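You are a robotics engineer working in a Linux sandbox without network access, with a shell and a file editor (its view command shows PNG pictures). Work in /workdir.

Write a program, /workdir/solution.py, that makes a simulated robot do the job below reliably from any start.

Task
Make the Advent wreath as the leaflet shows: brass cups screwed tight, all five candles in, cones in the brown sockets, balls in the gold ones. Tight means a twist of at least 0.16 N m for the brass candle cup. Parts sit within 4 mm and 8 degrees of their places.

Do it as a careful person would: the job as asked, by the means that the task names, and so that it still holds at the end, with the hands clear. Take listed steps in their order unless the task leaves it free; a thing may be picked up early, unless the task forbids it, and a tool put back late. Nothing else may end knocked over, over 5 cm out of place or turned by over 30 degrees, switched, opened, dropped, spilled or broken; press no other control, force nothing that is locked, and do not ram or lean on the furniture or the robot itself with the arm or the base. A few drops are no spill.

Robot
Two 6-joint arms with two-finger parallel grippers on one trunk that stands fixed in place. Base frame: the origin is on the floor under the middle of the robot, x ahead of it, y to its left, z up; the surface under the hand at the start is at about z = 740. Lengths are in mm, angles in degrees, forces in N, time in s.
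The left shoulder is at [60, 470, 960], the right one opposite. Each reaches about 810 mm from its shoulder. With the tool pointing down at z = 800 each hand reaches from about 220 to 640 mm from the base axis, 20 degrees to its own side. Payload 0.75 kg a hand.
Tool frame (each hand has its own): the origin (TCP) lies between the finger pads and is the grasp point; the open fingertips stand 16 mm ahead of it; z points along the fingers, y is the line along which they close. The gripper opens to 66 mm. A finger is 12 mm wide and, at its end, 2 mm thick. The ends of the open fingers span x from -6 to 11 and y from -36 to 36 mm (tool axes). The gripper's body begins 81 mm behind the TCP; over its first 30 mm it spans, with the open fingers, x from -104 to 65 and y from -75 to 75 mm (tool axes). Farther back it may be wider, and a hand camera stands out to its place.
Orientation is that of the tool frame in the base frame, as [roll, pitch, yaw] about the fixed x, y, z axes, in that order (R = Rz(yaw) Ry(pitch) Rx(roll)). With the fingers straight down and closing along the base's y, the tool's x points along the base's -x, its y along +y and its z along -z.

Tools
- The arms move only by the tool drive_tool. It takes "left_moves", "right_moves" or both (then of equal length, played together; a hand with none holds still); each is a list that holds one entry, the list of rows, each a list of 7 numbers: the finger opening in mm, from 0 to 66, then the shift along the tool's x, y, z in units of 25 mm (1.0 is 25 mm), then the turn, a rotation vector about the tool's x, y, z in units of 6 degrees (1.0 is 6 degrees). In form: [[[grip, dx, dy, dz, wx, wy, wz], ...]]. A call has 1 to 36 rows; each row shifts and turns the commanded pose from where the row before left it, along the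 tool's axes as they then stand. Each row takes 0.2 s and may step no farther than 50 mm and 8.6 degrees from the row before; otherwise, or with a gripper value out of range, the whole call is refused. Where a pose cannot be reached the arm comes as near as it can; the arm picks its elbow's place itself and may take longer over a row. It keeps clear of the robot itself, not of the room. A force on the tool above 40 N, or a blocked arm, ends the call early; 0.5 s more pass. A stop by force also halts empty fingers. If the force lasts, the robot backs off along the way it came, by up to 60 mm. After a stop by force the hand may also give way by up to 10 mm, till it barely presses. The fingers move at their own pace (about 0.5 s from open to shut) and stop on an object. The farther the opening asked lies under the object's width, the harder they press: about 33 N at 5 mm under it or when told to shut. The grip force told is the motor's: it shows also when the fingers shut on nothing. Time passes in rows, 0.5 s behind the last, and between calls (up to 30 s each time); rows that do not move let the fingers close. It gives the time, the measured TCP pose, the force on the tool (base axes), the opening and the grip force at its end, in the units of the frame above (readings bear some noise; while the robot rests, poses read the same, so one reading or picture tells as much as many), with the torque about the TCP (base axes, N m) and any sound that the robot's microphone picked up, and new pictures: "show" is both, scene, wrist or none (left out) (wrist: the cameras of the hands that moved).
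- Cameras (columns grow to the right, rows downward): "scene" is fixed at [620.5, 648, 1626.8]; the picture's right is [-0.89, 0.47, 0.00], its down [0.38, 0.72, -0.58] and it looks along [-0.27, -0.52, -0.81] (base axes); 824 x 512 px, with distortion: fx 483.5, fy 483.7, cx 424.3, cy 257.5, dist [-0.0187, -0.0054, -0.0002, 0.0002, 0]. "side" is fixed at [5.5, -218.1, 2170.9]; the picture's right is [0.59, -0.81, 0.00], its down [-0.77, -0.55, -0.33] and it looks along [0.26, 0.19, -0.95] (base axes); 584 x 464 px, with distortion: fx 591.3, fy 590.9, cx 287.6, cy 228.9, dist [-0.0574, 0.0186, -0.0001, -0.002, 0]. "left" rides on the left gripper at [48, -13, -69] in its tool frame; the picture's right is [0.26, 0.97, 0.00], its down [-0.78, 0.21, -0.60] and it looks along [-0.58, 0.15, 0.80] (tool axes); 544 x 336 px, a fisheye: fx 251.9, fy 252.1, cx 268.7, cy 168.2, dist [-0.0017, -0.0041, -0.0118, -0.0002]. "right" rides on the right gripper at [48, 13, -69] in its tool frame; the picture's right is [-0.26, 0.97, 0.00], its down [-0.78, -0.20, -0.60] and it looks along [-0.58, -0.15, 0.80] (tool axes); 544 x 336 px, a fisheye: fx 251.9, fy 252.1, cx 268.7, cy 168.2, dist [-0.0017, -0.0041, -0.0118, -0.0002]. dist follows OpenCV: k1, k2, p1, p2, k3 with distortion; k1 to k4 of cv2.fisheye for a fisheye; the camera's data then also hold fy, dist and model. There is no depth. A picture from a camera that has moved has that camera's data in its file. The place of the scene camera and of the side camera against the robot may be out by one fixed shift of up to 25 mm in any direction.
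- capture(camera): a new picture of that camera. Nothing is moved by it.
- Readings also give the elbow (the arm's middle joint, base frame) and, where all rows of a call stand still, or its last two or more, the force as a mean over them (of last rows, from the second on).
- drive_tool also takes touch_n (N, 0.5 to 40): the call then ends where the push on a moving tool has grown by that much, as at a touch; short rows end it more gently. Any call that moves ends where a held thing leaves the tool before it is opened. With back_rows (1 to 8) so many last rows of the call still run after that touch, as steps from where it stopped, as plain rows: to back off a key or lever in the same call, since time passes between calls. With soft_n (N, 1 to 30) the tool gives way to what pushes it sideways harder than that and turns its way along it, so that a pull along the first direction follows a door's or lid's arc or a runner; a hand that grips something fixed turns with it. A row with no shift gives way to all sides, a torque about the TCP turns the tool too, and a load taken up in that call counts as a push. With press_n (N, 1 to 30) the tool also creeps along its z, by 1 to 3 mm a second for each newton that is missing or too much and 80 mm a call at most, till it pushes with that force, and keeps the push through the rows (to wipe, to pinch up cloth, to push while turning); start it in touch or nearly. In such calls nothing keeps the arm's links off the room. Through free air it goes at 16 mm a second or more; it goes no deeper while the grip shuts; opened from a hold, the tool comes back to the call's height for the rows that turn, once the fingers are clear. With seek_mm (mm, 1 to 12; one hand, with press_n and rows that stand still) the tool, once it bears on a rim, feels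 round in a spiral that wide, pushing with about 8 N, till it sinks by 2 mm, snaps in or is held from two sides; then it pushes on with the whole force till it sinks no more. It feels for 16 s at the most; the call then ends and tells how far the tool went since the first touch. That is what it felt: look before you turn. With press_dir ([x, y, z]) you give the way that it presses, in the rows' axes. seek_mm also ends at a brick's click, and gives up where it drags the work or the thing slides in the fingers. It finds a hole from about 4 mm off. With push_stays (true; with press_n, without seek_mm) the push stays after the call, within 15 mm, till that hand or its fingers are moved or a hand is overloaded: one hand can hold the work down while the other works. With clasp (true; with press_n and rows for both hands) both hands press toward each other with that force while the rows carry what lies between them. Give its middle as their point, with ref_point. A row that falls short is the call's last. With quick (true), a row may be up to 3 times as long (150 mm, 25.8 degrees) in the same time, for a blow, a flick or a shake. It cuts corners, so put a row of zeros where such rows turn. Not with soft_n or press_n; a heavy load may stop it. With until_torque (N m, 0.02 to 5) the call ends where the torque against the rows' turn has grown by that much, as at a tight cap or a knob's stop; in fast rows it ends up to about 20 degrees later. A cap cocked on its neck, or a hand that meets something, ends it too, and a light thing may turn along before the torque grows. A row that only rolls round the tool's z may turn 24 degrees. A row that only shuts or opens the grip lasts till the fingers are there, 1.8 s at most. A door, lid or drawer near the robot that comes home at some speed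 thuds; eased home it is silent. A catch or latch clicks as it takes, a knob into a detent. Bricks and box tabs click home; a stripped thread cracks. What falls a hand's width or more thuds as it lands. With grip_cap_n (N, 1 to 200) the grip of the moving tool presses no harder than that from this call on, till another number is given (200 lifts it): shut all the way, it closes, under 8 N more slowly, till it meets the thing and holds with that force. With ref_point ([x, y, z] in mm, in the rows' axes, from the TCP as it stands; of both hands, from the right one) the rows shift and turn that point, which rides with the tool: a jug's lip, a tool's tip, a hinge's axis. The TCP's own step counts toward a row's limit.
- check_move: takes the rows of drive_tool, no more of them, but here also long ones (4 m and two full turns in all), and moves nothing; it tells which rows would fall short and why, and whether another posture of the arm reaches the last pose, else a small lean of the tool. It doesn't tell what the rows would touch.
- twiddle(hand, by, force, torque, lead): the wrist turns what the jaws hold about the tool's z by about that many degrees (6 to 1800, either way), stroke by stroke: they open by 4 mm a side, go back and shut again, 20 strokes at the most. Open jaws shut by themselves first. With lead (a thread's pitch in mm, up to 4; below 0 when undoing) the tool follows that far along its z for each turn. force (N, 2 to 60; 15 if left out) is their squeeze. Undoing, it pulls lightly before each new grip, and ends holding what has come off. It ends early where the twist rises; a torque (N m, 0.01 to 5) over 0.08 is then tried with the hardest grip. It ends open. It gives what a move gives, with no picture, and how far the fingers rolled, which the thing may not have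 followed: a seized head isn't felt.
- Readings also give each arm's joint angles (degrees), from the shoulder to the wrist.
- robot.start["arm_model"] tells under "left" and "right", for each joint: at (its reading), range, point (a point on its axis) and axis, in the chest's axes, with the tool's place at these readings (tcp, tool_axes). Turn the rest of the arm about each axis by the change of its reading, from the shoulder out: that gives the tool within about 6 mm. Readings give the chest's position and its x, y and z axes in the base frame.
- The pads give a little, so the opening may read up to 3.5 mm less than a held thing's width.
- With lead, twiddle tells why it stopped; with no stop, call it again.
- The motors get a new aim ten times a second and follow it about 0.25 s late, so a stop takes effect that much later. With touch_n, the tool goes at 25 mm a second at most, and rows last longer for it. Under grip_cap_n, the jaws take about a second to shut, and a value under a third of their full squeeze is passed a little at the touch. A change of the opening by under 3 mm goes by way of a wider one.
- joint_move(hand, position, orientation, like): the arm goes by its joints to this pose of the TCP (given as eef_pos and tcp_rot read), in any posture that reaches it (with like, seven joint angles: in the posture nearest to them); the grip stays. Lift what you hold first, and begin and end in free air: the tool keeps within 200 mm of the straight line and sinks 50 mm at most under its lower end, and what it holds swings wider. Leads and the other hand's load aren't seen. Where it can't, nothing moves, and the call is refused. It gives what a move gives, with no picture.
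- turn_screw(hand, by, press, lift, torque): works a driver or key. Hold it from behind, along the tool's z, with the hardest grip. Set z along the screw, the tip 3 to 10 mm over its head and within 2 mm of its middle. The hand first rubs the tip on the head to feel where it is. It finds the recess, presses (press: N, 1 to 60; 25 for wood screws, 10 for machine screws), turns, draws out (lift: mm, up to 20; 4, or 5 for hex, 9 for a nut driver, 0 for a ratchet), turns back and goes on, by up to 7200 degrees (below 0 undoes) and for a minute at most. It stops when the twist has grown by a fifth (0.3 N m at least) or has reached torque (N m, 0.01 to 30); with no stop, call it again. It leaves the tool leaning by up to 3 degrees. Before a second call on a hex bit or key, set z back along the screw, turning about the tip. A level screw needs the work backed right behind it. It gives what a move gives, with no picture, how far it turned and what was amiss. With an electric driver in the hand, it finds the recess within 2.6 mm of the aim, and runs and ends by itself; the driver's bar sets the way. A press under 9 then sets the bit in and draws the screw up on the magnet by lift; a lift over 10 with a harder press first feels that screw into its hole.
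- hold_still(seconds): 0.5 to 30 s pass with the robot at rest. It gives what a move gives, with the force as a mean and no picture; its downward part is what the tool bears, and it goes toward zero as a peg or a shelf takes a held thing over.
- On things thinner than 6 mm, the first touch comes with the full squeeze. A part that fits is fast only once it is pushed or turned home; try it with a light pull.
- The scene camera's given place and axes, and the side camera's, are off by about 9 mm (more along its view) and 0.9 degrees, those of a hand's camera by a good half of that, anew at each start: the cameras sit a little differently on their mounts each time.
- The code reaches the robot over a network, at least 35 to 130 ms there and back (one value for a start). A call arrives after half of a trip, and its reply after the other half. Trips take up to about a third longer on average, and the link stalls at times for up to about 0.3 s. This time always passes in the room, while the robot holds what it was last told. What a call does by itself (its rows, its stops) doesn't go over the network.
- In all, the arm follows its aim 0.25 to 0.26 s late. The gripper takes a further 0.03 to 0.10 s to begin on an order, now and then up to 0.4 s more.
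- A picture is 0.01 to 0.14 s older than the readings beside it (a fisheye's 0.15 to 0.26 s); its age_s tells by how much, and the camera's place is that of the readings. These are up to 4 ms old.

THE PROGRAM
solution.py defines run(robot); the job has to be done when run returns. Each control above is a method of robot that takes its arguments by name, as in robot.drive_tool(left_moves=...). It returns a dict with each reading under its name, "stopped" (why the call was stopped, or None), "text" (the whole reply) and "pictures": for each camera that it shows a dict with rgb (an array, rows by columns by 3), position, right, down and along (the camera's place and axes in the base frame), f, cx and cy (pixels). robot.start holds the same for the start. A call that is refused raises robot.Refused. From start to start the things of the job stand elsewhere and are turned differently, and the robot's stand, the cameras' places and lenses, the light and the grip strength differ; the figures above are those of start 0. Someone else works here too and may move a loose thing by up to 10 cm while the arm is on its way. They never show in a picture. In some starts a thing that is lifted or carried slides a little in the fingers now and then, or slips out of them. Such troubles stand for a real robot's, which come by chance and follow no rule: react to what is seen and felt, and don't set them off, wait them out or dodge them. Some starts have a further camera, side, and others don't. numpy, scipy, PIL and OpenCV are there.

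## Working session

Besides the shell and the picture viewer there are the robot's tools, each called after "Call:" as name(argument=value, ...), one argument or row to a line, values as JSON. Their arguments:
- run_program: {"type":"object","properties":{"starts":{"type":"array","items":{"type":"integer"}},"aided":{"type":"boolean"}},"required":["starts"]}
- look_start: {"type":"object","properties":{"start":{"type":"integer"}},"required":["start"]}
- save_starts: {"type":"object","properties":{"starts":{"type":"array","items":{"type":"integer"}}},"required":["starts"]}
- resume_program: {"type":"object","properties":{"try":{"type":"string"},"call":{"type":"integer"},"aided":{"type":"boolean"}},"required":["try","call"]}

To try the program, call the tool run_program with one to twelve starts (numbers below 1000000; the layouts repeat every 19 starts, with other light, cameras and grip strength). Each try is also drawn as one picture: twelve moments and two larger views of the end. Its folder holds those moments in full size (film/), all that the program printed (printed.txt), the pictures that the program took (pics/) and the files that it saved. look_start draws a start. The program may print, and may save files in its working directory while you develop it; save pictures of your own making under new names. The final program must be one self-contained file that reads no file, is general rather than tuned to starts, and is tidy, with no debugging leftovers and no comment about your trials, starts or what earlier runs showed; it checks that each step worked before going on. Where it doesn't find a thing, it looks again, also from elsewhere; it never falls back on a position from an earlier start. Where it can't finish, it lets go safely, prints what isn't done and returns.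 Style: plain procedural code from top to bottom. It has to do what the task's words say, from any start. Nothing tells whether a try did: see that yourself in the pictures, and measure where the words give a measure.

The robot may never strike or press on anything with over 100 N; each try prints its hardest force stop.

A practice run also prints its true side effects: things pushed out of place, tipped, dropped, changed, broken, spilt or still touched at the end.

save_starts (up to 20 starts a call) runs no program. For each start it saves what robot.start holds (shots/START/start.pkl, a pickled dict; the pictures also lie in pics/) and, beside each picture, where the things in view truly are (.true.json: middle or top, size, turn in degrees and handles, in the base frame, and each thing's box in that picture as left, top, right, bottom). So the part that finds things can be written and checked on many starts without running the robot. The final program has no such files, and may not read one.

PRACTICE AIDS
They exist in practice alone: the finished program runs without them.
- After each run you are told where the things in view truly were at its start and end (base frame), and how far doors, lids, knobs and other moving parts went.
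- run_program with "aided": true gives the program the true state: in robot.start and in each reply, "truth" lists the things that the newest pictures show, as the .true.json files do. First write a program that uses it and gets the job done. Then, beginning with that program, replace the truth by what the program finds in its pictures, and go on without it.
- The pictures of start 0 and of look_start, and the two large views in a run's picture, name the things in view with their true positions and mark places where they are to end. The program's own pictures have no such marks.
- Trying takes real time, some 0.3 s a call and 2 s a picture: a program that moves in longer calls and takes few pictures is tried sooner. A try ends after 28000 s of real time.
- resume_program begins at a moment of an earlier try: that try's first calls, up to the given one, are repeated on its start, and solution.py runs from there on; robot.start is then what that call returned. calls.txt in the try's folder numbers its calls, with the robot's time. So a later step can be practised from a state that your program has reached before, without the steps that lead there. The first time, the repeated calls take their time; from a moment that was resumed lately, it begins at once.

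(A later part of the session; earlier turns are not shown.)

Call:
run_program(
  starts=[443,444,445,446,447,448,449,450,451,452,453,454],
)

```text
start 443: the program ran to its end; ended at 1298 s after 1046 calls; force stops 0; side effects: none; picture: runs/042_start443/film.png
truly, at the start (base frame, mm): fir wreath ring middle [352.0, -9.0, 759.0], turned -89.0 degrees; red candle middle [492.0, -261.0, 821.0], turned -98.0 degrees; pine cone pick middle [257.0, 513.0, 775.0], turned -157.0 degrees; gold ball pick middle [477.0, 511.0, 774.0], turned 92.0 degrees; red candle middle [484.0, -316.0, 821.0], turned -98.0 degrees; pine cone pick middle [344.0, 485.0, 775.0], turned 147.0 degrees; gold ball pick middle [292.0, 230.0, 773.0], turned -171.0 degrees; red candle middle [476.0, -372.0, 821.0], turned -98.0 degrees; pine cone pick middle [444.0, 186.0, 775.0], turned -91.0 degrees; gold ball pick middle [383.0, 194.0, 774.0], turned 31.0 degrees; red candle middle [469.0, -427.0, 821.0], turned -98.0 degrees; pine cone pick middle [597.0, 417.0, 775.0], turned 33.0 degrees; gold ball pick middle [481.0, 288.0, 774.0], turned -8.0 degrees; white pillar candle middle [366.0, -406.0, 790.0], turned -65.0 degrees; brass candle cup middle [393.0, -275.0, 758.0], turned -172.0 degrees; brass candle cup middle [216.0, -405.0, 758.0], turned -160.0 degrees
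truly, at the end (base frame, mm): fir wreath ring middle [358.0, -3.0, 759.0], turned -86.0 degrees; red candle middle [278.0, -95.0, 850.0], turned -65.0 degrees; pine cone pick middle [382.0, 117.0, 795.0], turned -153.0 degrees; gold ball pick middle [474.0, 35.0, 793.0], turned 87.0 degrees; red candle middle [450.0, -84.0, 850.0], turned -88.0 degrees; pine cone pick middle [238.0, 21.0, 795.0], turned 122.0 degrees; gold ball pick middle [319.0, 112.0, 793.0], turned -149.0 degrees; red candle middle [267.0, 77.0, 850.0], turned -72.0 degrees; pine cone pick middle [477.0, -27.0, 795.0], turned -10.0 degrees; gold ball pick middle [399.0, -117.0, 793.0], turned 118.0 degrees; red candle middle [439.0, 88.0, 850.0], turned -50.0 degrees; pine cone pick middle [334.0, -120.0, 795.0], turned 18.0 degrees; gold ball pick middle [245.0, -43.0, 793.0], turned -22.0 degrees; white pillar candle middle [358.0, -3.0, 801.0], turned -21.0 degrees; brass candle cup middle [450.0, -84.0, 780.0], turned -147.0 degrees; brass candle cup middle [439.0, 89.0, 780.0], turned -151.0 degrees

start 444: the program ran to its end; ended at 1532 s after 1149 calls; force stops 0; side effects: none; picture: runs/042_start444/film.png
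truly, at the start (base frame, mm): fir wreath ring middle [431.0, -3.0, 759.0], turned -93.0 degrees; red candle middle [577.0, -236.0, 821.0], turned -80.0 degrees; pine cone pick middle [344.0, 218.0, 775.0], turned 85.0 degrees; gold ball pick middle [400.0, 216.0, 774.0], turned 5.0 degrees; red candle middle [586.0, -291.0, 821.0], turned -80.0 degrees; pine cone pick middle [600.0, 302.0, 775.0], turned 155.0 degrees; gold ball pick middle [483.0, 451.0, 773.0], turned -145.0 degrees; red candle middle [595.0, -347.0, 821.0], turned -80.0 degrees; pine cone pick middle [294.0, 485.0, 775.0], turned -134.0 degrees; gold ball pick middle [407.0, 484.0, 774.0], turned 47.0 degrees; red candle middle [605.0, -402.0, 821.0], turned -80.0 degrees; pine cone pick middle [595.0, 229.0, 775.0], turned 84.0 degrees; gold ball pick middle [478.0, 221.0, 774.0], turned 94.0 degrees; white pillar candle middle [486.0, -379.0, 790.0], turned -51.0 degrees; brass candle cup middle [291.0, -236.0, 758.0], turned 42.0 degrees; brass candle cup middle [347.0, -419.0, 758.0], turned 145.0 degrees
truly, at the end (base frame, mm): fir wreath ring middle [412.0, 13.0, 759.0], turned -97.0 degrees; red candle middle [315.0, -62.0, 850.0], turned -47.0 degrees; pine cone pick middle [458.0, 126.0, 795.0], turned 25.0 degrees; gold ball pick middle [533.0, 30.0, 793.0], turned -61.0 degrees; red candle middle [487.0, -83.0, 850.0], turned -103.0 degrees; pine cone pick middle [525.0, -32.0, 795.0], turned 143.0 degrees; gold ball pick middle [291.0, -4.0, 793.0], turned 94.0 degrees; red candle middle [336.0, 110.0, 850.0], turned -59.0 degrees; pine cone pick middle [300.0, 57.0, 795.0], turned 105.0 degrees; gold ball pick middle [394.0, 132.0, 793.0], turned -88.0 degrees; red candle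 middle [508.0, 88.0, 850.0], turned -51.0 degrees; pine cone pick middle [366.0, -100.0, 795.0], turned 47.0 degrees; gold ball pick middle [429.0, -109.0, 794.0], turned 52.0 degrees; white pillar candle middle [412.0, 14.0, 801.0], turned -10.0 degrees; brass candle cup middle [487.0, -83.0, 780.0], turned 131.0 degrees; brass candle cup middle [336.0, 109.0, 780.0], turned 10.0 degrees

start 445: the program ran to its end; ended at 1289 s after 1031 calls; force stops 0; side effects: none; picture: runs/042_start445/film.png
truly, at the start (base frame, mm): fir wreath ring middle [377.0, -67.0, 759.0], turned -90.0 degrees; red candle middle [525.0, -271.0, 821.0], turned -90.0 degrees; pine cone pick middle [234.0, 389.0, 775.0], turned 148.0 degrees; gold ball pick middle [624.0, 426.0, 774.0], turned -113.0 degrees; red candle middle [525.0, -327.0, 821.0], turned -90.0 degrees; pine cone pick middle [458.0, 396.0, 775.0], turned -101.0 degrees; gold ball pick middle [534.0, 206.0, 773.0], turned -117.0 degrees; red candle middle [525.0, -383.0, 821.0], turned -90.0 degrees; pine cone pick middle [395.0, 421.0, 775.0], turned 50.0 degrees; gold ball pick middle [642.0, 154.0, 774.0], turned 179.0 degrees; red candle middle [525.0, -439.0, 821.0], turned -90.0 degrees; pine cone pick middle [384.0, 145.0, 775.0], turned 155.0 degrees; gold ball pick middle [688.0, 268.0, 774.0], turned -109.0 degrees; white pillar candle middle [251.0, -561.0, 790.0], turned 75.0 degrees; brass candle cup middle [426.0, -454.0, 758.0], turned 15.0 degrees; brass candle cup middle [326.0, -470.0, 758.0], turned -108.0 degrees
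truly, at the end (base frame, mm): fir wreath ring middle [380.0, -59.0, 759.0], turned -84.0 degrees; red candle middle [302.0, -153.0, 850.0], turned -62.0 degrees; pine cone pick middle [400.0, 61.0, 795.0], turned -132.0 degrees; gold ball pick middle [424.0, -173.0, 794.0], turned -171.0 degrees; red candle middle [474.0, -136.0, 850.0], turned -100.0 degrees; pine cone pick middle [500.0, -78.0, 795.0], turned 145.0 degrees; gold ball pick middle [265.0, -104.0, 794.0], turned -157.0 degrees; red candle middle [285.0, 18.0, 850.0], turned -68.0 degrees; pine cone pick middle [261.0, -38.0, 795.0], turned 65.0 degrees; gold ball pick middle [494.0, -16.0, 793.0], turned 159.0 degrees; red candle middle [457.0, 35.0, 850.0], turned -85.0 degrees; pine cone pick middle [360.0, -179.0, 795.0], turned -150.0 degrees; gold ball pick middle [339.0, 56.0, 794.0], turned -101.0 degrees; white pillar candle middle [380.0, -58.0, 801.0], turned 151.0 degrees; brass candle cup middle [474.0, -136.0, 780.0], turned 110.0 degrees; brass candle cup middle [457.0, 35.0, 780.0], turned -23.0 degrees

start 446: the program ran to its end; ended at 1432 s after 1093 calls; force stops 0; side effects: none; picture: runs/042_start446/film.png
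truly, at the start (base frame, mm): fir wreath ring middle [398.0, -10.0, 759.0], turned -91.0 degrees; red candle middle [459.0, -242.0, 821.0], turned -94.0 degrees; pine cone pick middle [494.0, 189.0, 775.0], turned -68.0 degrees; gold ball pick middle [278.0, 249.0, 774.0], turned 14.0 degrees; red candle middle [455.0, -298.0, 821.0], turned -94.0 degrees; pine cone pick middle [257.0, 398.0, 775.0], turned -135.0 degrees; gold ball pick middle [427.0, 213.0, 773.0], turned 60.0 degrees; red candle middle [451.0, -354.0, 821.0], turned -94.0 degrees; pine cone pick middle [338.0, 232.0, 775.0], turned 34.0 degrees; gold ball pick middle [462.0, 416.0, 774.0], turned -97.0 degrees; red candle middle [448.0, -410.0, 821.0], turned -94.0 degrees; pine cone pick middle [599.0, 395.0, 775.0], turned 31.0 degrees; gold ball pick middle [496.0, 303.0, 774.0], turned 116.0 degrees; white pillar candle middle [223.0, -459.0, 790.0], turned 106.0 degrees; brass candle cup middle [367.0, -366.0, 758.0], turned 120.0 degrees; brass candle cup middle [331.0, -510.0, 758.0], turned -84.0 degrees
truly, at the end (base frame, mm): fir wreath ring middle [405.0, -5.0, 759.0], turned -95.0 degrees; red candle middle [311.0, -84.0, 850.0], turned -67.0 degrees; pine cone pick middle [364.0, -120.0, 795.0], turned 171.0 degrees; gold ball pick middle [384.0, 115.0, 794.0], turned -94.0 degrees; red candle middle [483.0, -98.0, 850.0], turned -93.0 degrees; pine cone pick middle [289.0, 36.0, 795.0], turned -75.0 degrees; gold ball pick middle [425.0, -124.0, 794.0], turned 9.0 degrees; red candle middle [326.0, 89.0, 850.0], turned -78.0 degrees; pine cone pick middle [445.0, 110.0, 795.0], turned -118.0 degrees; gold ball pick middle [524.0, 17.0, 793.0], turned -72.0 degrees; red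 candle middle [497.0, 74.0, 850.0], turned -54.0 degrees; pine cone pick middle [519.0, -48.0, 795.0], turned 27.0 degrees; gold ball pick middle [285.0, -28.0, 794.0], turned 27.0 degrees; white pillar candle middle [404.0, -5.0, 801.0], turned 18.0 degrees; brass candle cup middle [326.0, 88.0, 780.0], turned -75.0 degrees; brass candle cup middle [498.0, 74.0, 780.0], turned -177.0 degrees
Trouble: a cup is not where it was thought to be

start 447: the program ran to its end; ended at 1238 s after 986 calls; force stops 0; side effects: none; picture: runs/042_start447/film.png
truly, at the start (base frame, mm): fir wreath ring middle [355.0, -9.0, 759.0], turned -90.0 degrees; red candle middle [502.0, -232.0, 821.0], turned -79.0 degrees; pine cone pick middle [540.0, 200.0, 775.0], turned -126.0 degrees; gold ball pick middle [243.0, 270.0, 779.0], turned -85.0 degrees; red candle middle [513.0, -287.0, 821.0], turned -79.0 degrees; pine cone pick middle [321.0, 472.0, 775.0], turned -119.0 degrees; gold ball pick middle [272.0, 189.0, 773.0], turned 86.0 degrees; red candle middle [523.0, -342.0, 821.0], turned -79.0 degrees; pine cone pick middle [387.0, 396.0, 775.0], turned -20.0 degrees; gold ball pick middle [453.0, 204.0, 774.0], turned -12.0 degrees; red candle middle [533.0, -397.0, 821.0], turned -79.0 degrees; pine cone pick middle [530.0, 302.0, 775.0], turned -154.0 degrees; gold ball pick middle [513.0, 439.0, 774.0], turned -112.0 degrees; white pillar candle middle [206.0, -407.0, 790.0], turned -9.0 degrees; brass candle cup middle [242.0, -242.0, 758.0], turned -102.0 degrees; brass candle cup middle [308.0, -446.0, 758.0], turned 152.0 degrees
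truly, at the end (base frame, mm): fir wreath ring middle [356.0, 0.0, 759.0], turned -94.0 degrees; red candle middle [265.0, -81.0, 850.0], turned -47.0 degrees; pine cone pick middle [472.0, -39.0, 795.0], turned 167.0 degrees; gold ball pick middle [334.0, 118.0, 793.0], turned 13.0 degrees; red candle middle [437.0, -91.0, 850.0], turned -87.0 degrees; pine cone pick middle [396.0, 115.0, 795.0], turned 149.0 degrees; gold ball pick middle [382.0, -119.0, 794.0], turned 104.0 degrees; red candle middle [275.0, 91.0, 850.0], turned -56.0 degrees; pine cone pick middle [241.0, 41.0, 795.0], turned 142.0 degrees; gold ball pick middle [476.0, 22.0, 794.0], turned -72.0 degrees; red candle middle [448.0, 80.0, 850.0], turned -47.0 degrees; pine cone pick middle [317.0, -116.0, 795.0], turned 129.0 degrees; gold ball pick middle [236.0, -27.0, 793.0], turned 107.0 degrees; white pillar candle middle [355.0, -1.0, 801.0], turned 52.0 degrees; brass candle cup middle [275.0, 91.0, 780.0], turned -169.0 degrees; brass candle cup middle [447.0, 81.0, 780.0], turned 115.0 degrees

start 448: the program ran to its end; ended at 1464 s after 1118 calls; force stops 0; side effects: none; picture: runs/042_start448/film.png
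truly, at the start (base frame, mm): fir wreath ring middle [364.0, -113.0, 759.0], turned -88.0 degrees; red candle middle [472.0, -328.0, 821.0], turned -89.0 degrees; pine cone pick middle [200.0, 88.0, 775.0], turned -107.0 degrees; gold ball pick middle [352.0, 100.0, 774.0], turned -136.0 degrees; red candle middle [473.0, -384.0, 821.0], turned -89.0 degrees; pine cone pick middle [340.0, 371.0, 775.0], turned 152.0 degrees; gold ball pick middle [578.0, 292.0, 773.0], turned -11.0 degrees; red candle middle [474.0, -440.0, 821.0], turned -89.0 degrees; pine cone pick middle [372.0, 300.0, 775.0], turned 102.0 degrees; gold ball pick middle [502.0, 325.0, 774.0], turned -88.0 degrees; red candle middle [476.0, -496.0, 821.0], turned -89.0 degrees; pine cone pick middle [451.0, 261.0, 781.0], turned -89.0 degrees; gold ball pick middle [553.0, 174.0, 774.0], turned -24.0 degrees; white pillar candle middle [371.0, -494.0, 790.0], turned -132.0 degrees; brass candle cup middle [592.0, -481.0, 758.0], turned 70.0 degrees; brass candle cup middle [291.0, -359.0, 758.0], turned -87.0 degrees
truly, at the end (base frame, mm): fir wreath ring middle [360.0, -116.0, 759.0], turned -89.0 degrees; red candle middle [275.0, -204.0, 850.0], turned -58.0 degrees; pine cone pick middle [332.0, -233.0, 795.0], turned -175.0 degrees; gold ball pick middle [393.0, -231.0, 793.0], turned -120.0 degrees; red candle middle [447.0, -201.0, 850.0], turned -95.0 degrees; pine cone pick middle [479.0, -146.0, 795.0], turned 173.0 degrees; gold ball pick middle [328.0, 1.0, 794.0], turned -82.0 degrees; red candle middle [272.0, -31.0, 850.0], turned -73.0 degrees; pine cone pick middle [242.0, -87.0, 795.0], turned -91.0 degrees; gold ball pick middle [243.0, -152.0, 794.0], turned -113.0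 degrees; red candle middle [445.0, -28.0, 850.0], turned -81.0 degrees; pine cone pick middle [390.0, 4.0, 795.0], turned -55.0 degrees; gold ball pick middle [479.0, -81.0, 793.0], turned 165.0 degrees; white pillar candle middle [360.0, -117.0, 801.0], turned -78.0 degrees; brass candle cup middle [272.0, -31.0, 780.0], turned 130.0 degrees; brass candle cup middle [448.0, -201.0, 780.0], turned -59.0 degrees
Trouble: the cup did not go into its place
Trouble: a ball is not where it was thought to be

start 449: the program ran to its end; ended at 1525 s after 1249 calls; force stops 0; side effects: none; picture: runs/042_start449/film.png
truly, at the start (base frame, mm): fir wreath ring middle [435.0, -65.0, 759.0], turned -88.0 degrees; red candle middle [525.0, -320.0, 821.0], turned -85.0 degrees; pine cone pick middle [590.0, 358.0, 775.0], turned -74.0 degrees; gold ball pick middle [270.0, 138.0, 774.0], turned 172.0 degrees; red candle middle [530.0, -376.0, 821.0], turned -85.0 degrees; pine cone pick middle [381.0, 426.0, 775.0], turned 40.0 degrees; gold ball pick middle [530.0, 144.0, 773.0], turned 170.0 degrees; red candle middle [534.0, -432.0, 821.0], turned -85.0 degrees; pine cone pick middle [649.0, 250.0, 775.0], turned 12.0 degrees; gold ball pick middle [301.0, 421.0, 774.0], turned -14.0 degrees; red candle middle [539.0, -488.0, 821.0], turned -85.0 degrees; pine cone pick middle [653.0, 327.0, 775.0], turned -136.0 degrees; gold ball pick middle [353.0, 161.0, 774.0], turned -138.0 degrees; white pillar candle middle [302.0, -492.0, 790.0], turned 26.0 degrees; brass candle cup middle [428.0, -455.0, 758.0], turned -61.0 degrees; brass candle cup middle [395.0, -282.0, 758.0], turned -84.0 degrees
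truly, at the end (base frame, mm): fir wreath ring middle [439.0, -60.0, 759.0], turned -71.0 degrees; red candle middle [386.0, -170.0, 850.0], turned -61.0 degrees; pine cone pick middle [450.0, -181.0, 795.0], turned -103.0 degrees; gold ball pick middle [507.0, -161.0, 793.0], turned 136.0 degrees; red candle middle [328.0, -7.0, 850.0], turned -82.0 degrees; pine cone pick middle [429.0, 62.0, 795.0], turned 75.0 degrees; gold ball pick middle [540.0, 9.0, 793.0], turned -170.0 degrees; red candle middle [549.0, -113.0, 850.0], turned -84.0 degrees; pine cone pick middle [318.0, -69.0, 795.0], turned -32.0 degrees; gold ball pick middle [371.0, 40.0, 794.0], turned 17.0 degrees; red candle middle [492.0, 50.0, 850.0], turned -68.0 degrees; pine cone pick middle [561.0, -50.0, 795.0], turned -171.0 degrees; gold ball pick middle [338.0, -129.0, 793.0], turned -98.0 degrees; white pillar candle middle [439.0, -59.0, 801.0], turned 78.0 degrees; brass candle cup middle [386.0, -170.0, 780.0], turned 51.0 degrees; brass candle cup middle [329.0, -7.0, 780.0], turned -30.0 degrees

start 450: the program ran to its end; ended at 1246 s after 1008 calls; force stops 0; side effects: none; picture: runs/042_start450/film.png
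truly, at the start (base frame, mm): fir wreath ring middle [386.0, -63.0, 759.0], turned -92.0 degrees; red candle middle [526.0, -273.0, 821.0], turned -81.0 degrees; pine cone pick middle [288.0, 158.0, 775.0], turned -29.0 degrees; gold ball pick middle [386.0, 418.0, 774.0], turned 90.0 degrees; red candle middle [535.0, -329.0, 821.0], turned -81.0 degrees; pine cone pick middle [575.0, 423.0, 775.0], turned -137.0 degrees; gold ball pick middle [571.0, 264.0, 773.0], turned 87.0 degrees; red candle middle [543.0, -384.0, 821.0], turned -81.0 degrees; pine cone pick middle [579.0, 197.0, 775.0], turned -130.0 degrees; gold ball pick middle [467.0, 427.0, 774.0], turned -29.0 degrees; red candle middle [551.0, -439.0, 821.0], turned -81.0 degrees; pine cone pick middle [449.0, 148.0, 775.0], turned -10.0 degrees; gold ball pick middle [348.0, 149.0, 774.0], turned 93.0 degrees; white pillar candle middle [332.0, -401.0, 790.0], turned 76.0 degrees; brass candle cup middle [309.0, -589.0, 758.0], turned -29.0 degrees; brass candle cup middle [412.0, -393.0, 758.0], turned 88.0 degrees
truly, at the end (base frame, mm): fir wreath ring middle [394.0, -58.0, 759.0], turned -84.0 degrees; red candle middle [470.0, 37.0, 850.0], turned -38.0 degrees; pine cone pick middle [376.0, -178.0, 795.0], turned -99.0 degrees; gold ball pick middle [352.0, 55.0, 794.0], turned 120.0 degrees; red candle middle [318.0, -154.0, 850.0], turned -48.0 degrees; pine cone pick middle [275.0, -42.0, 795.0], turned -169.0 degrees; gold ball pick middle [508.0, -14.0, 793.0], turned 108.0 degrees; red candle middle [299.0, 18.0, 850.0], turned -73.0 degrees; pine cone pick middle [516.0, -75.0, 795.0], turned -130.0 degrees; gold ball pick middle [281.0, -102.0, 793.0], turned -28.0 degrees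; red candle middle [490.0, -135.0, 850.0], turned -92.0 degrees; pine cone pick middle [411.0, 64.0, 795.0], turned 12.0 degrees; gold ball pick middle [440.0, -172.0, 794.0], turned 22.0 degrees; white pillar candle middle [395.0, -58.0, 801.0], turned 113.0 degrees; brass candle cup middle [318.0, -153.0, 780.0], turned 58.0 degrees; brass candle cup middle [299.0, 18.0, 780.0], turned -177.0 degrees

start 451: the program ran to its end; ended at 1308 s after 1085 calls; force stops 0; side effects: none; picture: runs/042_start451/film.png
truly, at the start (base frame, mm): fir wreath ring middle [415.0, -55.0, 759.0], turned -90.0 degrees; red candle middle [503.0, -293.0, 821.0], turned -90.0 degrees; pine cone pick middle [394.0, 379.0, 775.0], turned -6.0 degrees; gold ball pick middle [287.0, 239.0, 779.0], turned -76.0 degrees; red candle middle [503.0, -349.0, 821.0], turned -90.0 degrees; pine cone pick middle [431.0, 163.0, 775.0], turned 34.0 degrees; gold ball pick middle [568.0, 265.0, 773.0], turned 166.0 degrees; red candle middle [503.0, -405.0, 821.0], turned -90.0 degrees; pine cone pick middle [591.0, 343.0, 775.0], turned 16.0 degrees; gold ball pick middle [491.0, 162.0, 774.0], turned 86.0 degrees; red candle middle [503.0, -461.0, 821.0], turned -90.0 degrees; pine cone pick middle [277.0, 157.0, 775.0], turned -146.0 degrees; gold ball pick middle [297.0, 359.0, 774.0], turned 62.0 degrees; white pillar candle middle [417.0, -403.0, 790.0], turned -48.0 degrees; brass candle cup middle [319.0, -545.0, 758.0], turned 81.0 degrees; brass candle cup middle [430.0, -266.0, 758.0], turned -24.0 degrees
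truly, at the end (base frame, mm): fir wreath ring middle [415.0, -51.0, 759.0], turned -80.0 degrees; red candle middle [346.0, -152.0, 850.0], turned -65.0 degrees; pine cone pick middle [424.0, 71.0, 795.0], turned 24.0 degrees; gold ball pick middle [305.0, -104.0, 793.0], turned -172.0 degrees; red candle middle [314.0, 18.0, 850.0], turned -72.0 degrees; pine cone pick middle [293.0, -40.0, 795.0], turned -38.0 degrees; gold ball pick middle [469.0, -160.0, 794.0], turned 147.0 degrees; red candle middle [516.0, -120.0, 850.0], turned -104.0 degrees; pine cone pick middle [537.0, -61.0, 795.0], turned -7.0 degrees; gold ball pick middle [526.0, 1.0, 793.0], turned 29.0 degrees; red candle middle [485.0, 49.0, 850.0], turned -59.0 degrees; pine cone pick middle [403.0, -173.0, 795.0], turned -149.0 degrees; gold ball pick middle [364.0, 59.0, 794.0], turned -41.0 degrees; white pillar candle middle [415.0, -52.0, 801.0], turned -9.0 degrees; brass candle cup middle [484.0, 50.0, 780.0], turned -159.0 degrees; brass candle cup middle [516.0, -120.0, 780.0], turned 34.0 degrees

start 452: the program ran to its end; ended at 1305 s after 1025 calls; force stops 0; side effects: none; picture: runs/042_start452/film.png
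truly, at the start (base frame, mm): fir wreath ring middle [375.0, -46.0, 759.0], turned -93.0 degrees; red candle middle [517.0, -302.0, 821.0], turned -90.0 degrees; pine cone pick middle [255.0, 403.0, 775.0], turned -84.0 degrees; gold ball pick middle [596.0, 193.0, 774.0], turned 98.0 degrees; red candle middle [518.0, -358.0, 821.0], turned -90.0 degrees; pine cone pick middle [529.0, 360.0, 775.0], turned 164.0 degrees; gold ball pick middle [501.0, 435.0, 773.0], turned 97.0 degrees; red candle middle [518.0, -414.0, 821.0], turned -90.0 degrees; pine cone pick middle [284.0, 175.0, 775.0], turned 45.0 degrees; gold ball pick middle [488.0, 164.0, 774.0], turned 31.0 degrees; red candle middle [518.0, -470.0, 821.0], turned -90.0 degrees; pine cone pick middle [378.0, 157.0, 775.0], turned -23.0 degrees; gold ball pick middle [537.0, 274.0, 774.0], turned -122.0 degrees; white pillar candle middle [347.0, -395.0, 790.0], turned -172.0 degrees; brass candle cup middle [397.0, -263.0, 758.0], turned -101.0 degrees; brass candle cup middle [617.0, -392.0, 758.0], turned 15.0 degrees
truly, at the end (base frame, mm): fir wreath ring middle [380.0, -43.0, 759.0], turned -90.0 degrees; red candle middle [466.0, 43.0, 850.0], turned -28.0 degrees; pine cone pick middle [262.0, -14.0, 795.0], turned -73.0 degrees; gold ball pick middle [414.0, -162.0, 793.0], turned 51.0 degrees; red candle middle [294.0, -130.0, 850.0], turned -46.0 degrees; pine cone pick middle [412.0, 74.0, 795.0], turned 69.0 degrees; gold ball pick middle [262.0, -75.0, 793.0], turned 79.0 degrees; red candle middle [466.0, -130.0, 850.0], turned -101.0 degrees; pine cone pick middle [498.0, -75.0, 795.0], turned 60.0 degrees; gold ball pick middle [498.0, -12.0, 793.0], turned 65.0 degrees; red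 candle middle [294.0, 42.0, 850.0], turned -69.0 degrees; pine cone pick middle [349.0, -159.0, 795.0], turned -80.0 degrees; gold ball pick middle [350.0, 75.0, 794.0], turned -138.0 degrees; white pillar candle middle [380.0, -44.0, 801.0], turned -135.0 degrees; brass candle cup middle [466.0, -130.0, 780.0], turned -102.0 degrees; brass candle cup middle [294.0, 43.0, 780.0], turned 64.0 degrees
Trouble: a cup is not where it was thought to be

start 453: the program ran to its end; ended at 1706 s after 1332 calls; force stops 0; side effects: none; picture: runs/042_start453/film.png
truly, at the start (base frame, mm): fir wreath ring middle [427.0, -62.0, 759.0], turned -92.0 degrees; red candle middle [525.0, -294.0, 821.0], turned -93.0 degrees; pine cone pick middle [297.0, 155.0, 775.0], turned -175.0 degrees; gold ball pick middle [414.0, 149.0, 774.0], turned 21.0 degrees; red candle middle [522.0, -350.0, 821.0], turned -93.0 degrees; pine cone pick middle [502.0, 153.0, 775.0], turned -51.0 degrees; gold ball pick middle [618.0, 285.0, 773.0], turned 178.0 degrees; red candle middle [518.0, -406.0, 821.0], turned -93.0 degrees; pine cone pick middle [419.0, 422.0, 775.0], turned -113.0 degrees; gold ball pick middle [598.0, 158.0, 774.0], turned -100.0 degrees; red candle middle [515.0, -462.0, 821.0], turned -93.0 degrees; pine cone pick middle [297.0, 433.0, 775.0], turned 92.0 degrees; gold ball pick middle [495.0, 405.0, 774.0], turned 21.0 degrees; white pillar candle middle [430.0, -307.0, 790.0], turned -14.0 degrees; brass candle cup middle [293.0, -437.0, 758.0], turned -146.0 degrees; brass candle cup middle [245.0, -363.0, 758.0], turned 56.0 degrees
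truly, at the end (base frame, mm): fir wreath ring middle [430.0, -57.0, 759.0], turned -75.0 degrees; red candle middle [369.0, -162.0, 850.0], turned -70.0 degrees; pine cone pick middle [431.0, -181.0, 795.0], turned -164.0 degrees; gold ball pick middle [414.0, 149.0, 774.0], turned 21.0 degrees; red candle middle [325.0, 4.0, 850.0], turned -78.0 degrees; pine cone pick middle [554.0, -57.0, 795.0], turned -77.0 degrees; gold ball pick middle [618.0, 285.0, 773.0], turned 178.0 degrees; red candle middle [536.0, -119.0, 850.0], turned -96.0 degrees; pine cone pick middle [308.0, -56.0, 795.0], turned 114.0 degrees; gold ball pick middle [598.0, 158.0, 774.0], turned -100.0 degrees; red candle middle [492.0, 48.0, 850.0], turned -64.0 degrees; pine cone pick middle [431.0, 65.0, 795.0], turned -37.0 degrees; gold ball pick middle [495.0, 405.0, 774.0], turned 21.0 degrees; white pillar candle middle [430.0, -57.0, 801.0], turned 10.0 degrees; brass candle cup middle [368.0, -162.0, 780.0], turned -78.0 degrees; brass candle cup middle [492.0, 48.0, 780.0], turned -47.0 degrees
Trouble: a cup is not where it was thought to be
Trouble: the right hand cannot reach [416. 147. 792.]
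Trouble: the right hand cannot reach [416. 147. 792.]
Trouble: the right hand cannot reach [416. 147. 792.]
Trouble: the right hand cannot reach [416. 147. 793.]
Trouble: the right hand cannot reach [416. 147. 792.]
Trouble: the right hand cannot reach [416. 147. 793.]
Trouble: the right hand cannot reach [416. 147. 793.]
Not done: balls in the gold sockets (4 missing)

start 454: the program ran to its end; ended at 1760 s after 1393 calls; force stops 0; side effects: none; picture: runs/042_start454/film.png
truly, at the start (base frame, mm): fir wreath ring middle [439.0, -51.0, 759.0], turned -91.0 degrees; red candle middle [525.0, -271.0, 821.0], turned -90.0 degrees; pine cone pick middle [484.0, 210.0, 775.0], turned -121.0 degrees; gold ball pick middle [224.0, 193.0, 774.0], turned 97.0 degrees; red candle middle [525.0, -327.0, 821.0], turned -90.0 degrees; pine cone pick middle [402.0, 173.0, 775.0], turned -23.0 degrees; gold ball pick middle [662.0, 300.0, 773.0], turned 78.0 degrees; red candle middle [525.0, -383.0, 821.0], turned -90.0 degrees; pine cone pick middle [580.0, 168.0, 775.0], turned 95.0 degrees; gold ball pick middle [396.0, 409.0, 774.0], turned 47.0 degrees; red candle middle [525.0, -439.0, 821.0], turned -90.0 degrees; pine cone pick middle [330.0, 451.0, 775.0], turned 107.0 degrees; gold ball pick middle [586.0, 246.0, 774.0], turned -122.0 degrees; white pillar candle middle [402.0, -498.0, 790.0], turned -7.0 degrees; brass candle cup middle [355.0, -272.0, 758.0], turned 70.0 degrees; brass candle cup middle [281.0, -308.0, 758.0], turned -143.0 degrees
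truly, at the end (base frame, mm): fir wreath ring middle [440.0, -48.0, 759.0], turned -82.0 degrees; red candle middle [368.0, -146.0, 850.0], turned -67.0 degrees; pine cone pick middle [454.0, 74.0, 795.0], turned 129.0 degrees; gold ball pick middle [328.0, -97.0, 793.0], turned 168.0 degrees; red candle middle [342.0, 25.0, 850.0], turned -78.0 degrees; pine cone pick middle [559.0, -63.0, 795.0], turned -88.0 degrees; gold ball pick middle [552.0, -1.0, 794.0], turned -14.0 degrees; red candle middle [539.0, -121.0, 850.0], turned -95.0 degrees; pine cone pick middle [426.0, -172.0, 795.0], turned 105.0 degrees; gold ball pick middle [392.0, 62.0, 794.0], turned -54.0 degrees; red candle middle [513.0, 50.0, 850.0], turned -65.0 degrees; pine cone pick middle [321.0, -35.0, 795.0], turned -26.0 degrees; gold ball pick middle [491.0, -160.0, 793.0], turned -173.0 degrees; white pillar candle middle [441.0, -48.0, 801.0], turned 13.0 degrees; brass candle cup middle [368.0, -146.0, 780.0], turned 105.0 degrees; brass candle cup middle [513.0, 50.0, 780.0], turned 153.0 degrees
Trouble: the cup did not go into its place
```

```bash
cd /workdir; cp solution.py solution_042.py; grep -n "cannot reach" -B14 -A6 solution.py; grep -n "fell short\|\"failed\|\"misses\|\"tries" solution.py; sed -n '/^# -* planning/,$p' solution.py | head -5; grep -n "^# ---" solution.py
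```

```text
211-    for q in path:
212-        moving = np.abs(q - last) > np.radians(0.06)
213-        run = np.where(moving, run * (run * (q - last) > 0) + q - last, run)
214-        lead, last = np.sign(run) * LAG, np.where(moving, q, last)
215-        aims.append(q + lead)
216-    stopped = drive(hand, aims, grip, **options)
217-    if path and not stopped:
218-        arm["bias"] += 0.2 * np.clip(arm["q"] - path[-1], -0.01, 0.01) * (np.abs(run) > np.radians(1.5)) * (not arm["adrift"])
219-    return stopped
220-
221-
222-def reachable(hand, p, R):
223-    q = joints_for(hand, p, R)
224-    if q is None:
225:        raise Trouble("the %s hand cannot reach %s" % (hand, np.round(p)))
226-    return q
227-
228-
229-def here(hand):
230-    return ARM[hand]["p"].copy(), ARM[hand]["R"].copy()
231-
723:                  "step": None, "surveys": 0, "failures": [], "fell short": [], "doubted": [], "refuted": []})
1475:                        drawback = 0.7 * rank + 4 * WORLD["fell short"].count((hand, angle, place))
1792:        WORLD["fell short"].append((hand, ARM[hand]["held"]["angle"], place))
12:# ---------------------------------------------------------------- geometry
120:# ---------------------------------------------------------------- motion
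309:# ---------------------------------------------------------------- pictures
406:# ---------------------------------------------------------------- outline fitting
538:# ---------------------------------------------------------------- the ring
737:# ---------------------------------------------------------------- the parts
930:# ---------------------------------------------------------------- surveying the table
1217:# ---------------------------------------------------------------- keeping clear
1342:# ---------------------------------------------------------------- choosing grasps
1557:# ---------------------------------------------------------------- picking up and putting in
1943:# ---------------------------------------------------------------- screwing the cups tight
2109:# ---------------------------------------------------------------- the job
```

```bash
cd /workdir; sed -n '1925,2241p' solution.py
```

```text
    travel(hand, *holding(hand, goal["p"] + 35 * UP, landing[1], goal["axis"]))
    measure_held(hand, look(hand), over_table=True)
    move(hand, *holding(hand, goal["p"] + 8 * UP, landing[1], goal["axis"]), step=8)
    lower(hand, goal["p"], 0)
    let_go(hand, at_rest(goal))


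def free_hand(hand):
    """After trouble: set down what the hand holds, or else open the fingers and rise."""
    arm = ARM[hand]
    if not parked(hand):
        drive(hand, [arm["q"]], None if arm["held"] else max(arm["grip"], arm["width"] + 14), rest=1)
        rise(hand, min(70, 1030 - arm["p"][2]))
    anchor(hand)
    if arm["held"]:
        set_down(hand, find_rest(hand, STEADY_TILTS[arm["held"]["kind"]]))


# ---------------------------------------------------------------- screwing the cups tight

SCREWER = "right"
# The twist to reach (N m), with room above the 0.16 asked, and the least that counts.
TWIST_AIM, TWIST_LEAST = 0.23, 0.2
# The squeeze (N) that the pads need to hold that twist on a cup's narrow sleeve.
FIRM_SQUEEZE = 26.0
ROLLS = np.arange(-160, 161, 10)
# The point between the fingers' ends, and how far (degrees) they turn between two spokes before they touch one.
FINGER_ENDS, SPOKE_PLAY = np.array([3.5, 0.0, 16.0]), 18.0


def free_sweep(point, ignore=None):
    """The longest range (degrees) through which the wrist can roll above a stud at this point."""
    R = pointing(bearing(SCREWER, point))
    q, above = (joints_for(SCREWER, np.r_[point[:2], TABLE + z], R) for z in (56, 110))
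    if q is None or above is None or q[2] < np.radians(36):
        return 0, 0
    clearance = clearance_gauge(SCREWER, 42, (ignore,))
    blocked = [-1] + [k for k, a in enumerate(ROLLS) if clearance(np.r_[q[:5], np.radians(a)]) < 8] + [len(ROLLS)]
    first, last = max(zip(blocked, blocked[1:]), key=lambda pair: pair[1] - pair[0])
    return (ROLLS[first + 1], ROLLS[last - 1]) if last - first > 2 else (0, 0)


def dish_pose(yaw, pitch, height, spare=0.0):
    """The tool's pose with the ends of the open fingers either side of the dish, at this height."""
    R, ends = pointing(yaw, pitch), spot(CENTRE, height + 5.5 * np.sin(np.radians(pitch)))
    return ends + spare * radial(np.radians(bearing(SCREWER, ends))) - R @ FINGER_ENDS, R


def choose_stroke(degrees):
    """How to turn the ring by all or some of this angle: the tool's first yaw, its pitch and the angle."""
    clearance, options = clearance_gauge(SCREWER, OPEN), []
    for stroke in degrees * np.array([1, 0.6, 0.3]):
        sweep = stroke + SPOKE_PLAY * np.sign(stroke)
        for yaw in np.degrees(to_vector(WORLD["ring"][1])[2]) + np.arange(45, 360, 90):
            for pitch in range(0, 25, 4):
                poses = [dish_pose(yaw + s * sweep, pitch, z) for s, z in ((1, 40), (0.5, 40), (0, 40), (0, 60))]
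                worth = merit(SCREWER, poses, clearance)
                if worth is not None and all(joints_for(SCREWER, *dish_pose(yaw + s * sweep, pitch, 60, 8)) is not None
                                             for s in (0, 1)):
                    options.append((worth - pitch / 4 + 8 * stroke / degrees, (yaw, pitch, stroke)))
    if not options:
        raise Trouble("the ring cannot be reached to turn it")
    return best_of(options)[1]


def turn_ring(degrees):
    """Put the open fingers down between the spokes and turn the ring anticlockwise by one stroke."""
    hand = SCREWER
    park(OTHER[hand])
    yaw, pitch, degrees = choose_stroke(degrees)
    sweep = degrees + SPOKE_PLAY * np.sign(degrees)
    travel(hand, *dish_pose(yaw, pitch, 60), OPEN)
    if not see_ring(look(hand)):
        raise Trouble("the ring is not where it was")
    move(hand, *dish_pose(yaw, pitch, 30), step=10)
    see_ring(look(hand), 1.0)
    for height in (26, 19, 12, 6, 1.5):
        p, R = dish_pose(yaw, pitch, height)
        settle(hand, FINGER_ENDS, p + R @ FINGER_ENDS, across=0.9, height=1.0, tries=3)
    if tip_at(hand, FINGER_ENDS)[2] - (p + R @ FINGER_ENDS)[2] < 3.5:
        follow(hand, [reachable(hand, *dish_pose(yaw + s * sweep, pitch, 1.0)) for s in np.linspace(0.05, 1, 20)])
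        move(hand, *dish_pose(yaw + sweep - 8 * np.sign(degrees), pitch, 2.0))
        set_ring(WORLD["ring"][0], rot_z(np.radians(degrees)) @ WORLD["ring"][1])
    rise(hand, 50, step=10)
    if not see_ring(look(hand), 10):
        look_for_ring(hand)


def workable(studs, degrees):
    """Those of these studs that the wrist could work on from straight above, were the ring turned so far."""
    p, R = WORLD["ring"]
    set_ring(p + 8 * radial(np.radians(bearing(SCREWER, p))) * bool(degrees), rot_z(np.radians(degrees)) @ R)
    sweeps = {k: np.ptp(free_sweep(spot(k, 0), mounted("cup").get(k))) for k in studs}
    set_ring(p, R)
    return [k for k in studs if sweeps[k] >= (220 if degrees else 160)]


def ring_turn():
    return np.degrees(to_vector(WORLD["ring"][1] @ WORLD["ring at first"].T)[2])


def handy_turn():
    """The angle, close to how the ring stood at first, at which the farthest cup is nearest to a hand."""
    def farthest(degrees):
        cups = WORLD["ring"][0] + PLACES[2::3] @ (rot_z(np.radians(degrees)) @ WORLD["ring at first"]).T
        return max(600, cdist(cups[:, :2], [shoulder(hand)[:2] for hand in SIDE]).min(1).max()) + 0.3 * abs(degrees)
    return min(range(-14, 15, 2), key=farthest)


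def turn_ring_to(degrees):
    """Turn the ring in strokes till it stands at this angle from how it stood at first."""
    for _ in range(10):
        left = (degrees - ring_turn() + 180) % 360 - 180
        if abs(left) < 6:
            return
        turn_ring(left / np.ceil(abs(left) / 64))
    raise Trouble("the ring does not turn")


def shut_on_cup(hand, width):
    set_grip(hand, 0)
    if abs(ARM[hand]["width"] - width) > 4:
        raise Trouble("the fingers did not close well on a cup")


def run_down(hand, low, high):
    """Turn a cup in strokes of the wrist till it stops; returns the twist that the wrist's own friction takes."""
    arm, turned, idle = ARM[hand], 0, [0.1]
    while turned < 1800:
        set_grip(hand, 40)
        roll(hand, low - np.degrees(arm["q"][5]), 23)
        shut_on_cup(hand, GRIP["cup"][2])
        stopped = roll(hand, high - low - 15, 12 if turned < 500 else 9, until_torque=0.12)
        turned += np.degrees(arm["q"][5]) - low
        if stopped:
            return np.mean(idle)
        idle.append(np.clip(arm["wrench"][5], 0.06, 0.13))
    raise Trouble("a cup does not take the thread")


def grip_collar(hand, cup, R):
    """Take a cup by its wide collar, where the pads hold a greater twist than on its sleeve."""
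    let_go(hand, cup)
    hover_over(hand, cup, R)
    close_in(hand, cup, R)
    set_grip(hand, 52)
    settle(hand, FINGER_ENDS, np.r_[cup["p"][:2], TABLE + SEAT["cup"] + 5], height=1.2)
    drive(hand, [ARM[hand]["q"]])
    shut_on_cup(hand, 39)


def tighten(hand, idle):
    """Turn on in small steps while pressing down; returns the greatest twist held over three of them."""
    arm, twists, held = ARM[hand], [], 0.0
    nudge(hand, np.zeros(3), arm["p"] - 2.5 * UP)
    while len(twists) < 8 and held < TWIST_AIM:
        roll(hand, 2.5, 3)
        twists.append(arm["wrench"][5] - idle)
        held = max(held, sum(twists[-3:]) / 3)
    return held


def screw_tight(cup):
    """Turn a cup home and measure its twist."""
    hand, arm = SCREWER, ARM[SCREWER]
    low, high = free_sweep(cup["p"], cup)
    down = pointing(bearing(hand, cup["p"]))
    for _ in range(3):
        now = np.degrees(arm["q"][5]) if np.linalg.norm(arm["p"] - cup["p"]) < 150 else 0
        R = down @ rot_z(np.radians(np.clip(now, low, high)))
        hover_over(hand, cup, R)
        close_in(hand, cup, R)
        idle = run_down(hand, low, high)
        twist = tighten(hand, idle) if arm["squeeze"] > FIRM_SQUEEZE else 0.0
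        if twist < TWIST_LEAST:
            grip_collar(hand, cup, down @ rot_z(np.radians((low + high) / 2 - 10)))
            twist = tighten(hand, idle)
        let_go(hand, cup)
        if twist >= TWIST_LEAST:
            cup["home"] = True
            return check_seat(hand, cup)
    raise Trouble("a cup does not get tight")


# ---------------------------------------------------------------- the job

STEPS = ("cup", "pillar", "cone", "ball", "candle")
NAMES = {"cup": "brass cups screwed tight", "pillar": "pillar candle in the dish", "cone": "cones in the brown sockets",
         "ball": "balls in the gold sockets", "candle": "red candles in the cups"}


def carry(route, kind):
    if route is None:
        WORLD["band"] = BARE_BAND
        raise Trouble("no loose %s is within reach" % kind)
    hand, thing, angle, goal = route
    if not pick_up(hand, thing, angle, skew=goal["place"] is None):
        return
    if goal["place"] is None:
        set_down(hand, goal)
    else:
        put_in(hand, goal["place"])


def bring_round(degrees):
    """Turn the ring, and look again if that may have carried a loose part along."""
    carried = astray([t for kind in STEPS for t in loose(kind)])
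    turn_ring_to(degrees)
    if carried:
        survey()


def next_cup():
    """Screw a cup tight, or bring one to a stud, or turn the ring to bring studs within reach."""
    studs = workable(unfinished("cup"), 0)
    for stud in studs:
        if stud in mounted("cup"):
            return screw_tight(mounted("cup")[stud])
    for cups in (astray(loose("cup")), loose("cup") if studs else []):
        route = best_route(cups, studs) or best_shift(cups, studs or BELONGS["cup"])
        if route:
            return carry(route, "cup")
    if studs:
        return carry(None, "cup")
    turn = max(range(-180, 181, 15), key=lambda a: (len(workable(unfinished("cup"), a)), -abs(a)))
    if not turn:
        raise Trouble("no stud can be brought within reach")
    bring_round(ring_turn() + turn)


def next_part(kind):
    """Fill the place farthest from the loose parts, or else lay an awkward part down anew."""
    parts, supplier = mounted(kind), shoulder("left" if kind in PICKS else "right")
    places = [k for k in unfinished(kind) if k in usable(kind)]
    for place in sorted(places, key=lambda k: (k not in parts, -np.linalg.norm(spot(k, 0) - supplier))):
        route = relayed_route(kind, place, 18) or relayed_route(kind, place, 6)
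        if route:
            return carry(route, kind)
    carry(best_shift(loose(kind), places) or best_shift(loose(kind), usable(kind)), kind)


def recover(trouble):
    """Free the hands and look at everything again."""
    print("Trouble:", trouble)
    WORLD["failures"] += [(hand, *here(hand)) for hand in SIDE if not parked(hand)]
    for hand in SIDE:
        free_hand(hand)
    survey()


def next_action(abandoned):
    """Do what comes next by the leaflet; returns False when nothing is left."""
    steps = [kind for kind in STEPS if kind not in abandoned and set(unfinished(kind)) & set(usable(kind))]
    WORLD["step"] = steps[0] if steps else None
    if WORLD["step"] == "cup":
        next_cup()
    elif abs(ring_turn()) > 22 and "turn" not in abandoned and not mounted("pillar"):
        WORLD["step"] = "turn"
        bring_round(handy_turn())
    elif steps:
        next_part(steps[0])
    else:
        return False
    return True


def assemble():
    """Work through the leaflet, looking again after each trouble and once more at the end.
    A step is given up after seven troubles with no headway."""
    troubles, trouble, checked, fewest = [], None, False, np.inf
    for _ in range(150):
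        missing = sum(len(unfinished(kind)) for kind in STEPS)
        if missing < fewest:
            troubles, fewest = [step for step in troubles if step != WORLD["step"]], missing
        try:
            if trouble:
                recover(trouble)
                trouble = None
            if next_action([step for step in troubles if troubles.count(step) >= 7]):
                checked = False
            elif checked:
                return
            else:
                survey()
                checked = True
        except Exception as error:          # whatever went wrong, free the hands and look again
            trouble = error
            troubles.append(WORLD["step"])
            if troubles.count(WORLD["step"]) > 9:
                return


def withdraw(hand):
    """Leave the hand empty and clear of the work."""
    for _ in range(3):
        try:
            free_hand(hand)
            return park(hand)
        except Exception as trouble:
            print("Trouble:", trouble)


def run(robot):
    begin(robot)
    try:
        calibrate()
        WORLD.update({"ring at first": WORLD["ring"][1], "wall": WORLD["ring"][0][1] - WALL_FROM_RING})
        survey()
        assemble()
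    except Exception as trouble:
        print("Trouble:", trouble)
    for hand in SIDE:
        withdraw(hand)
    for kind in STEPS:
        if unfinished(kind):
            print("Not done: %s (%d missing)" % (NAMES[kind], len(unfinished(kind))))
```

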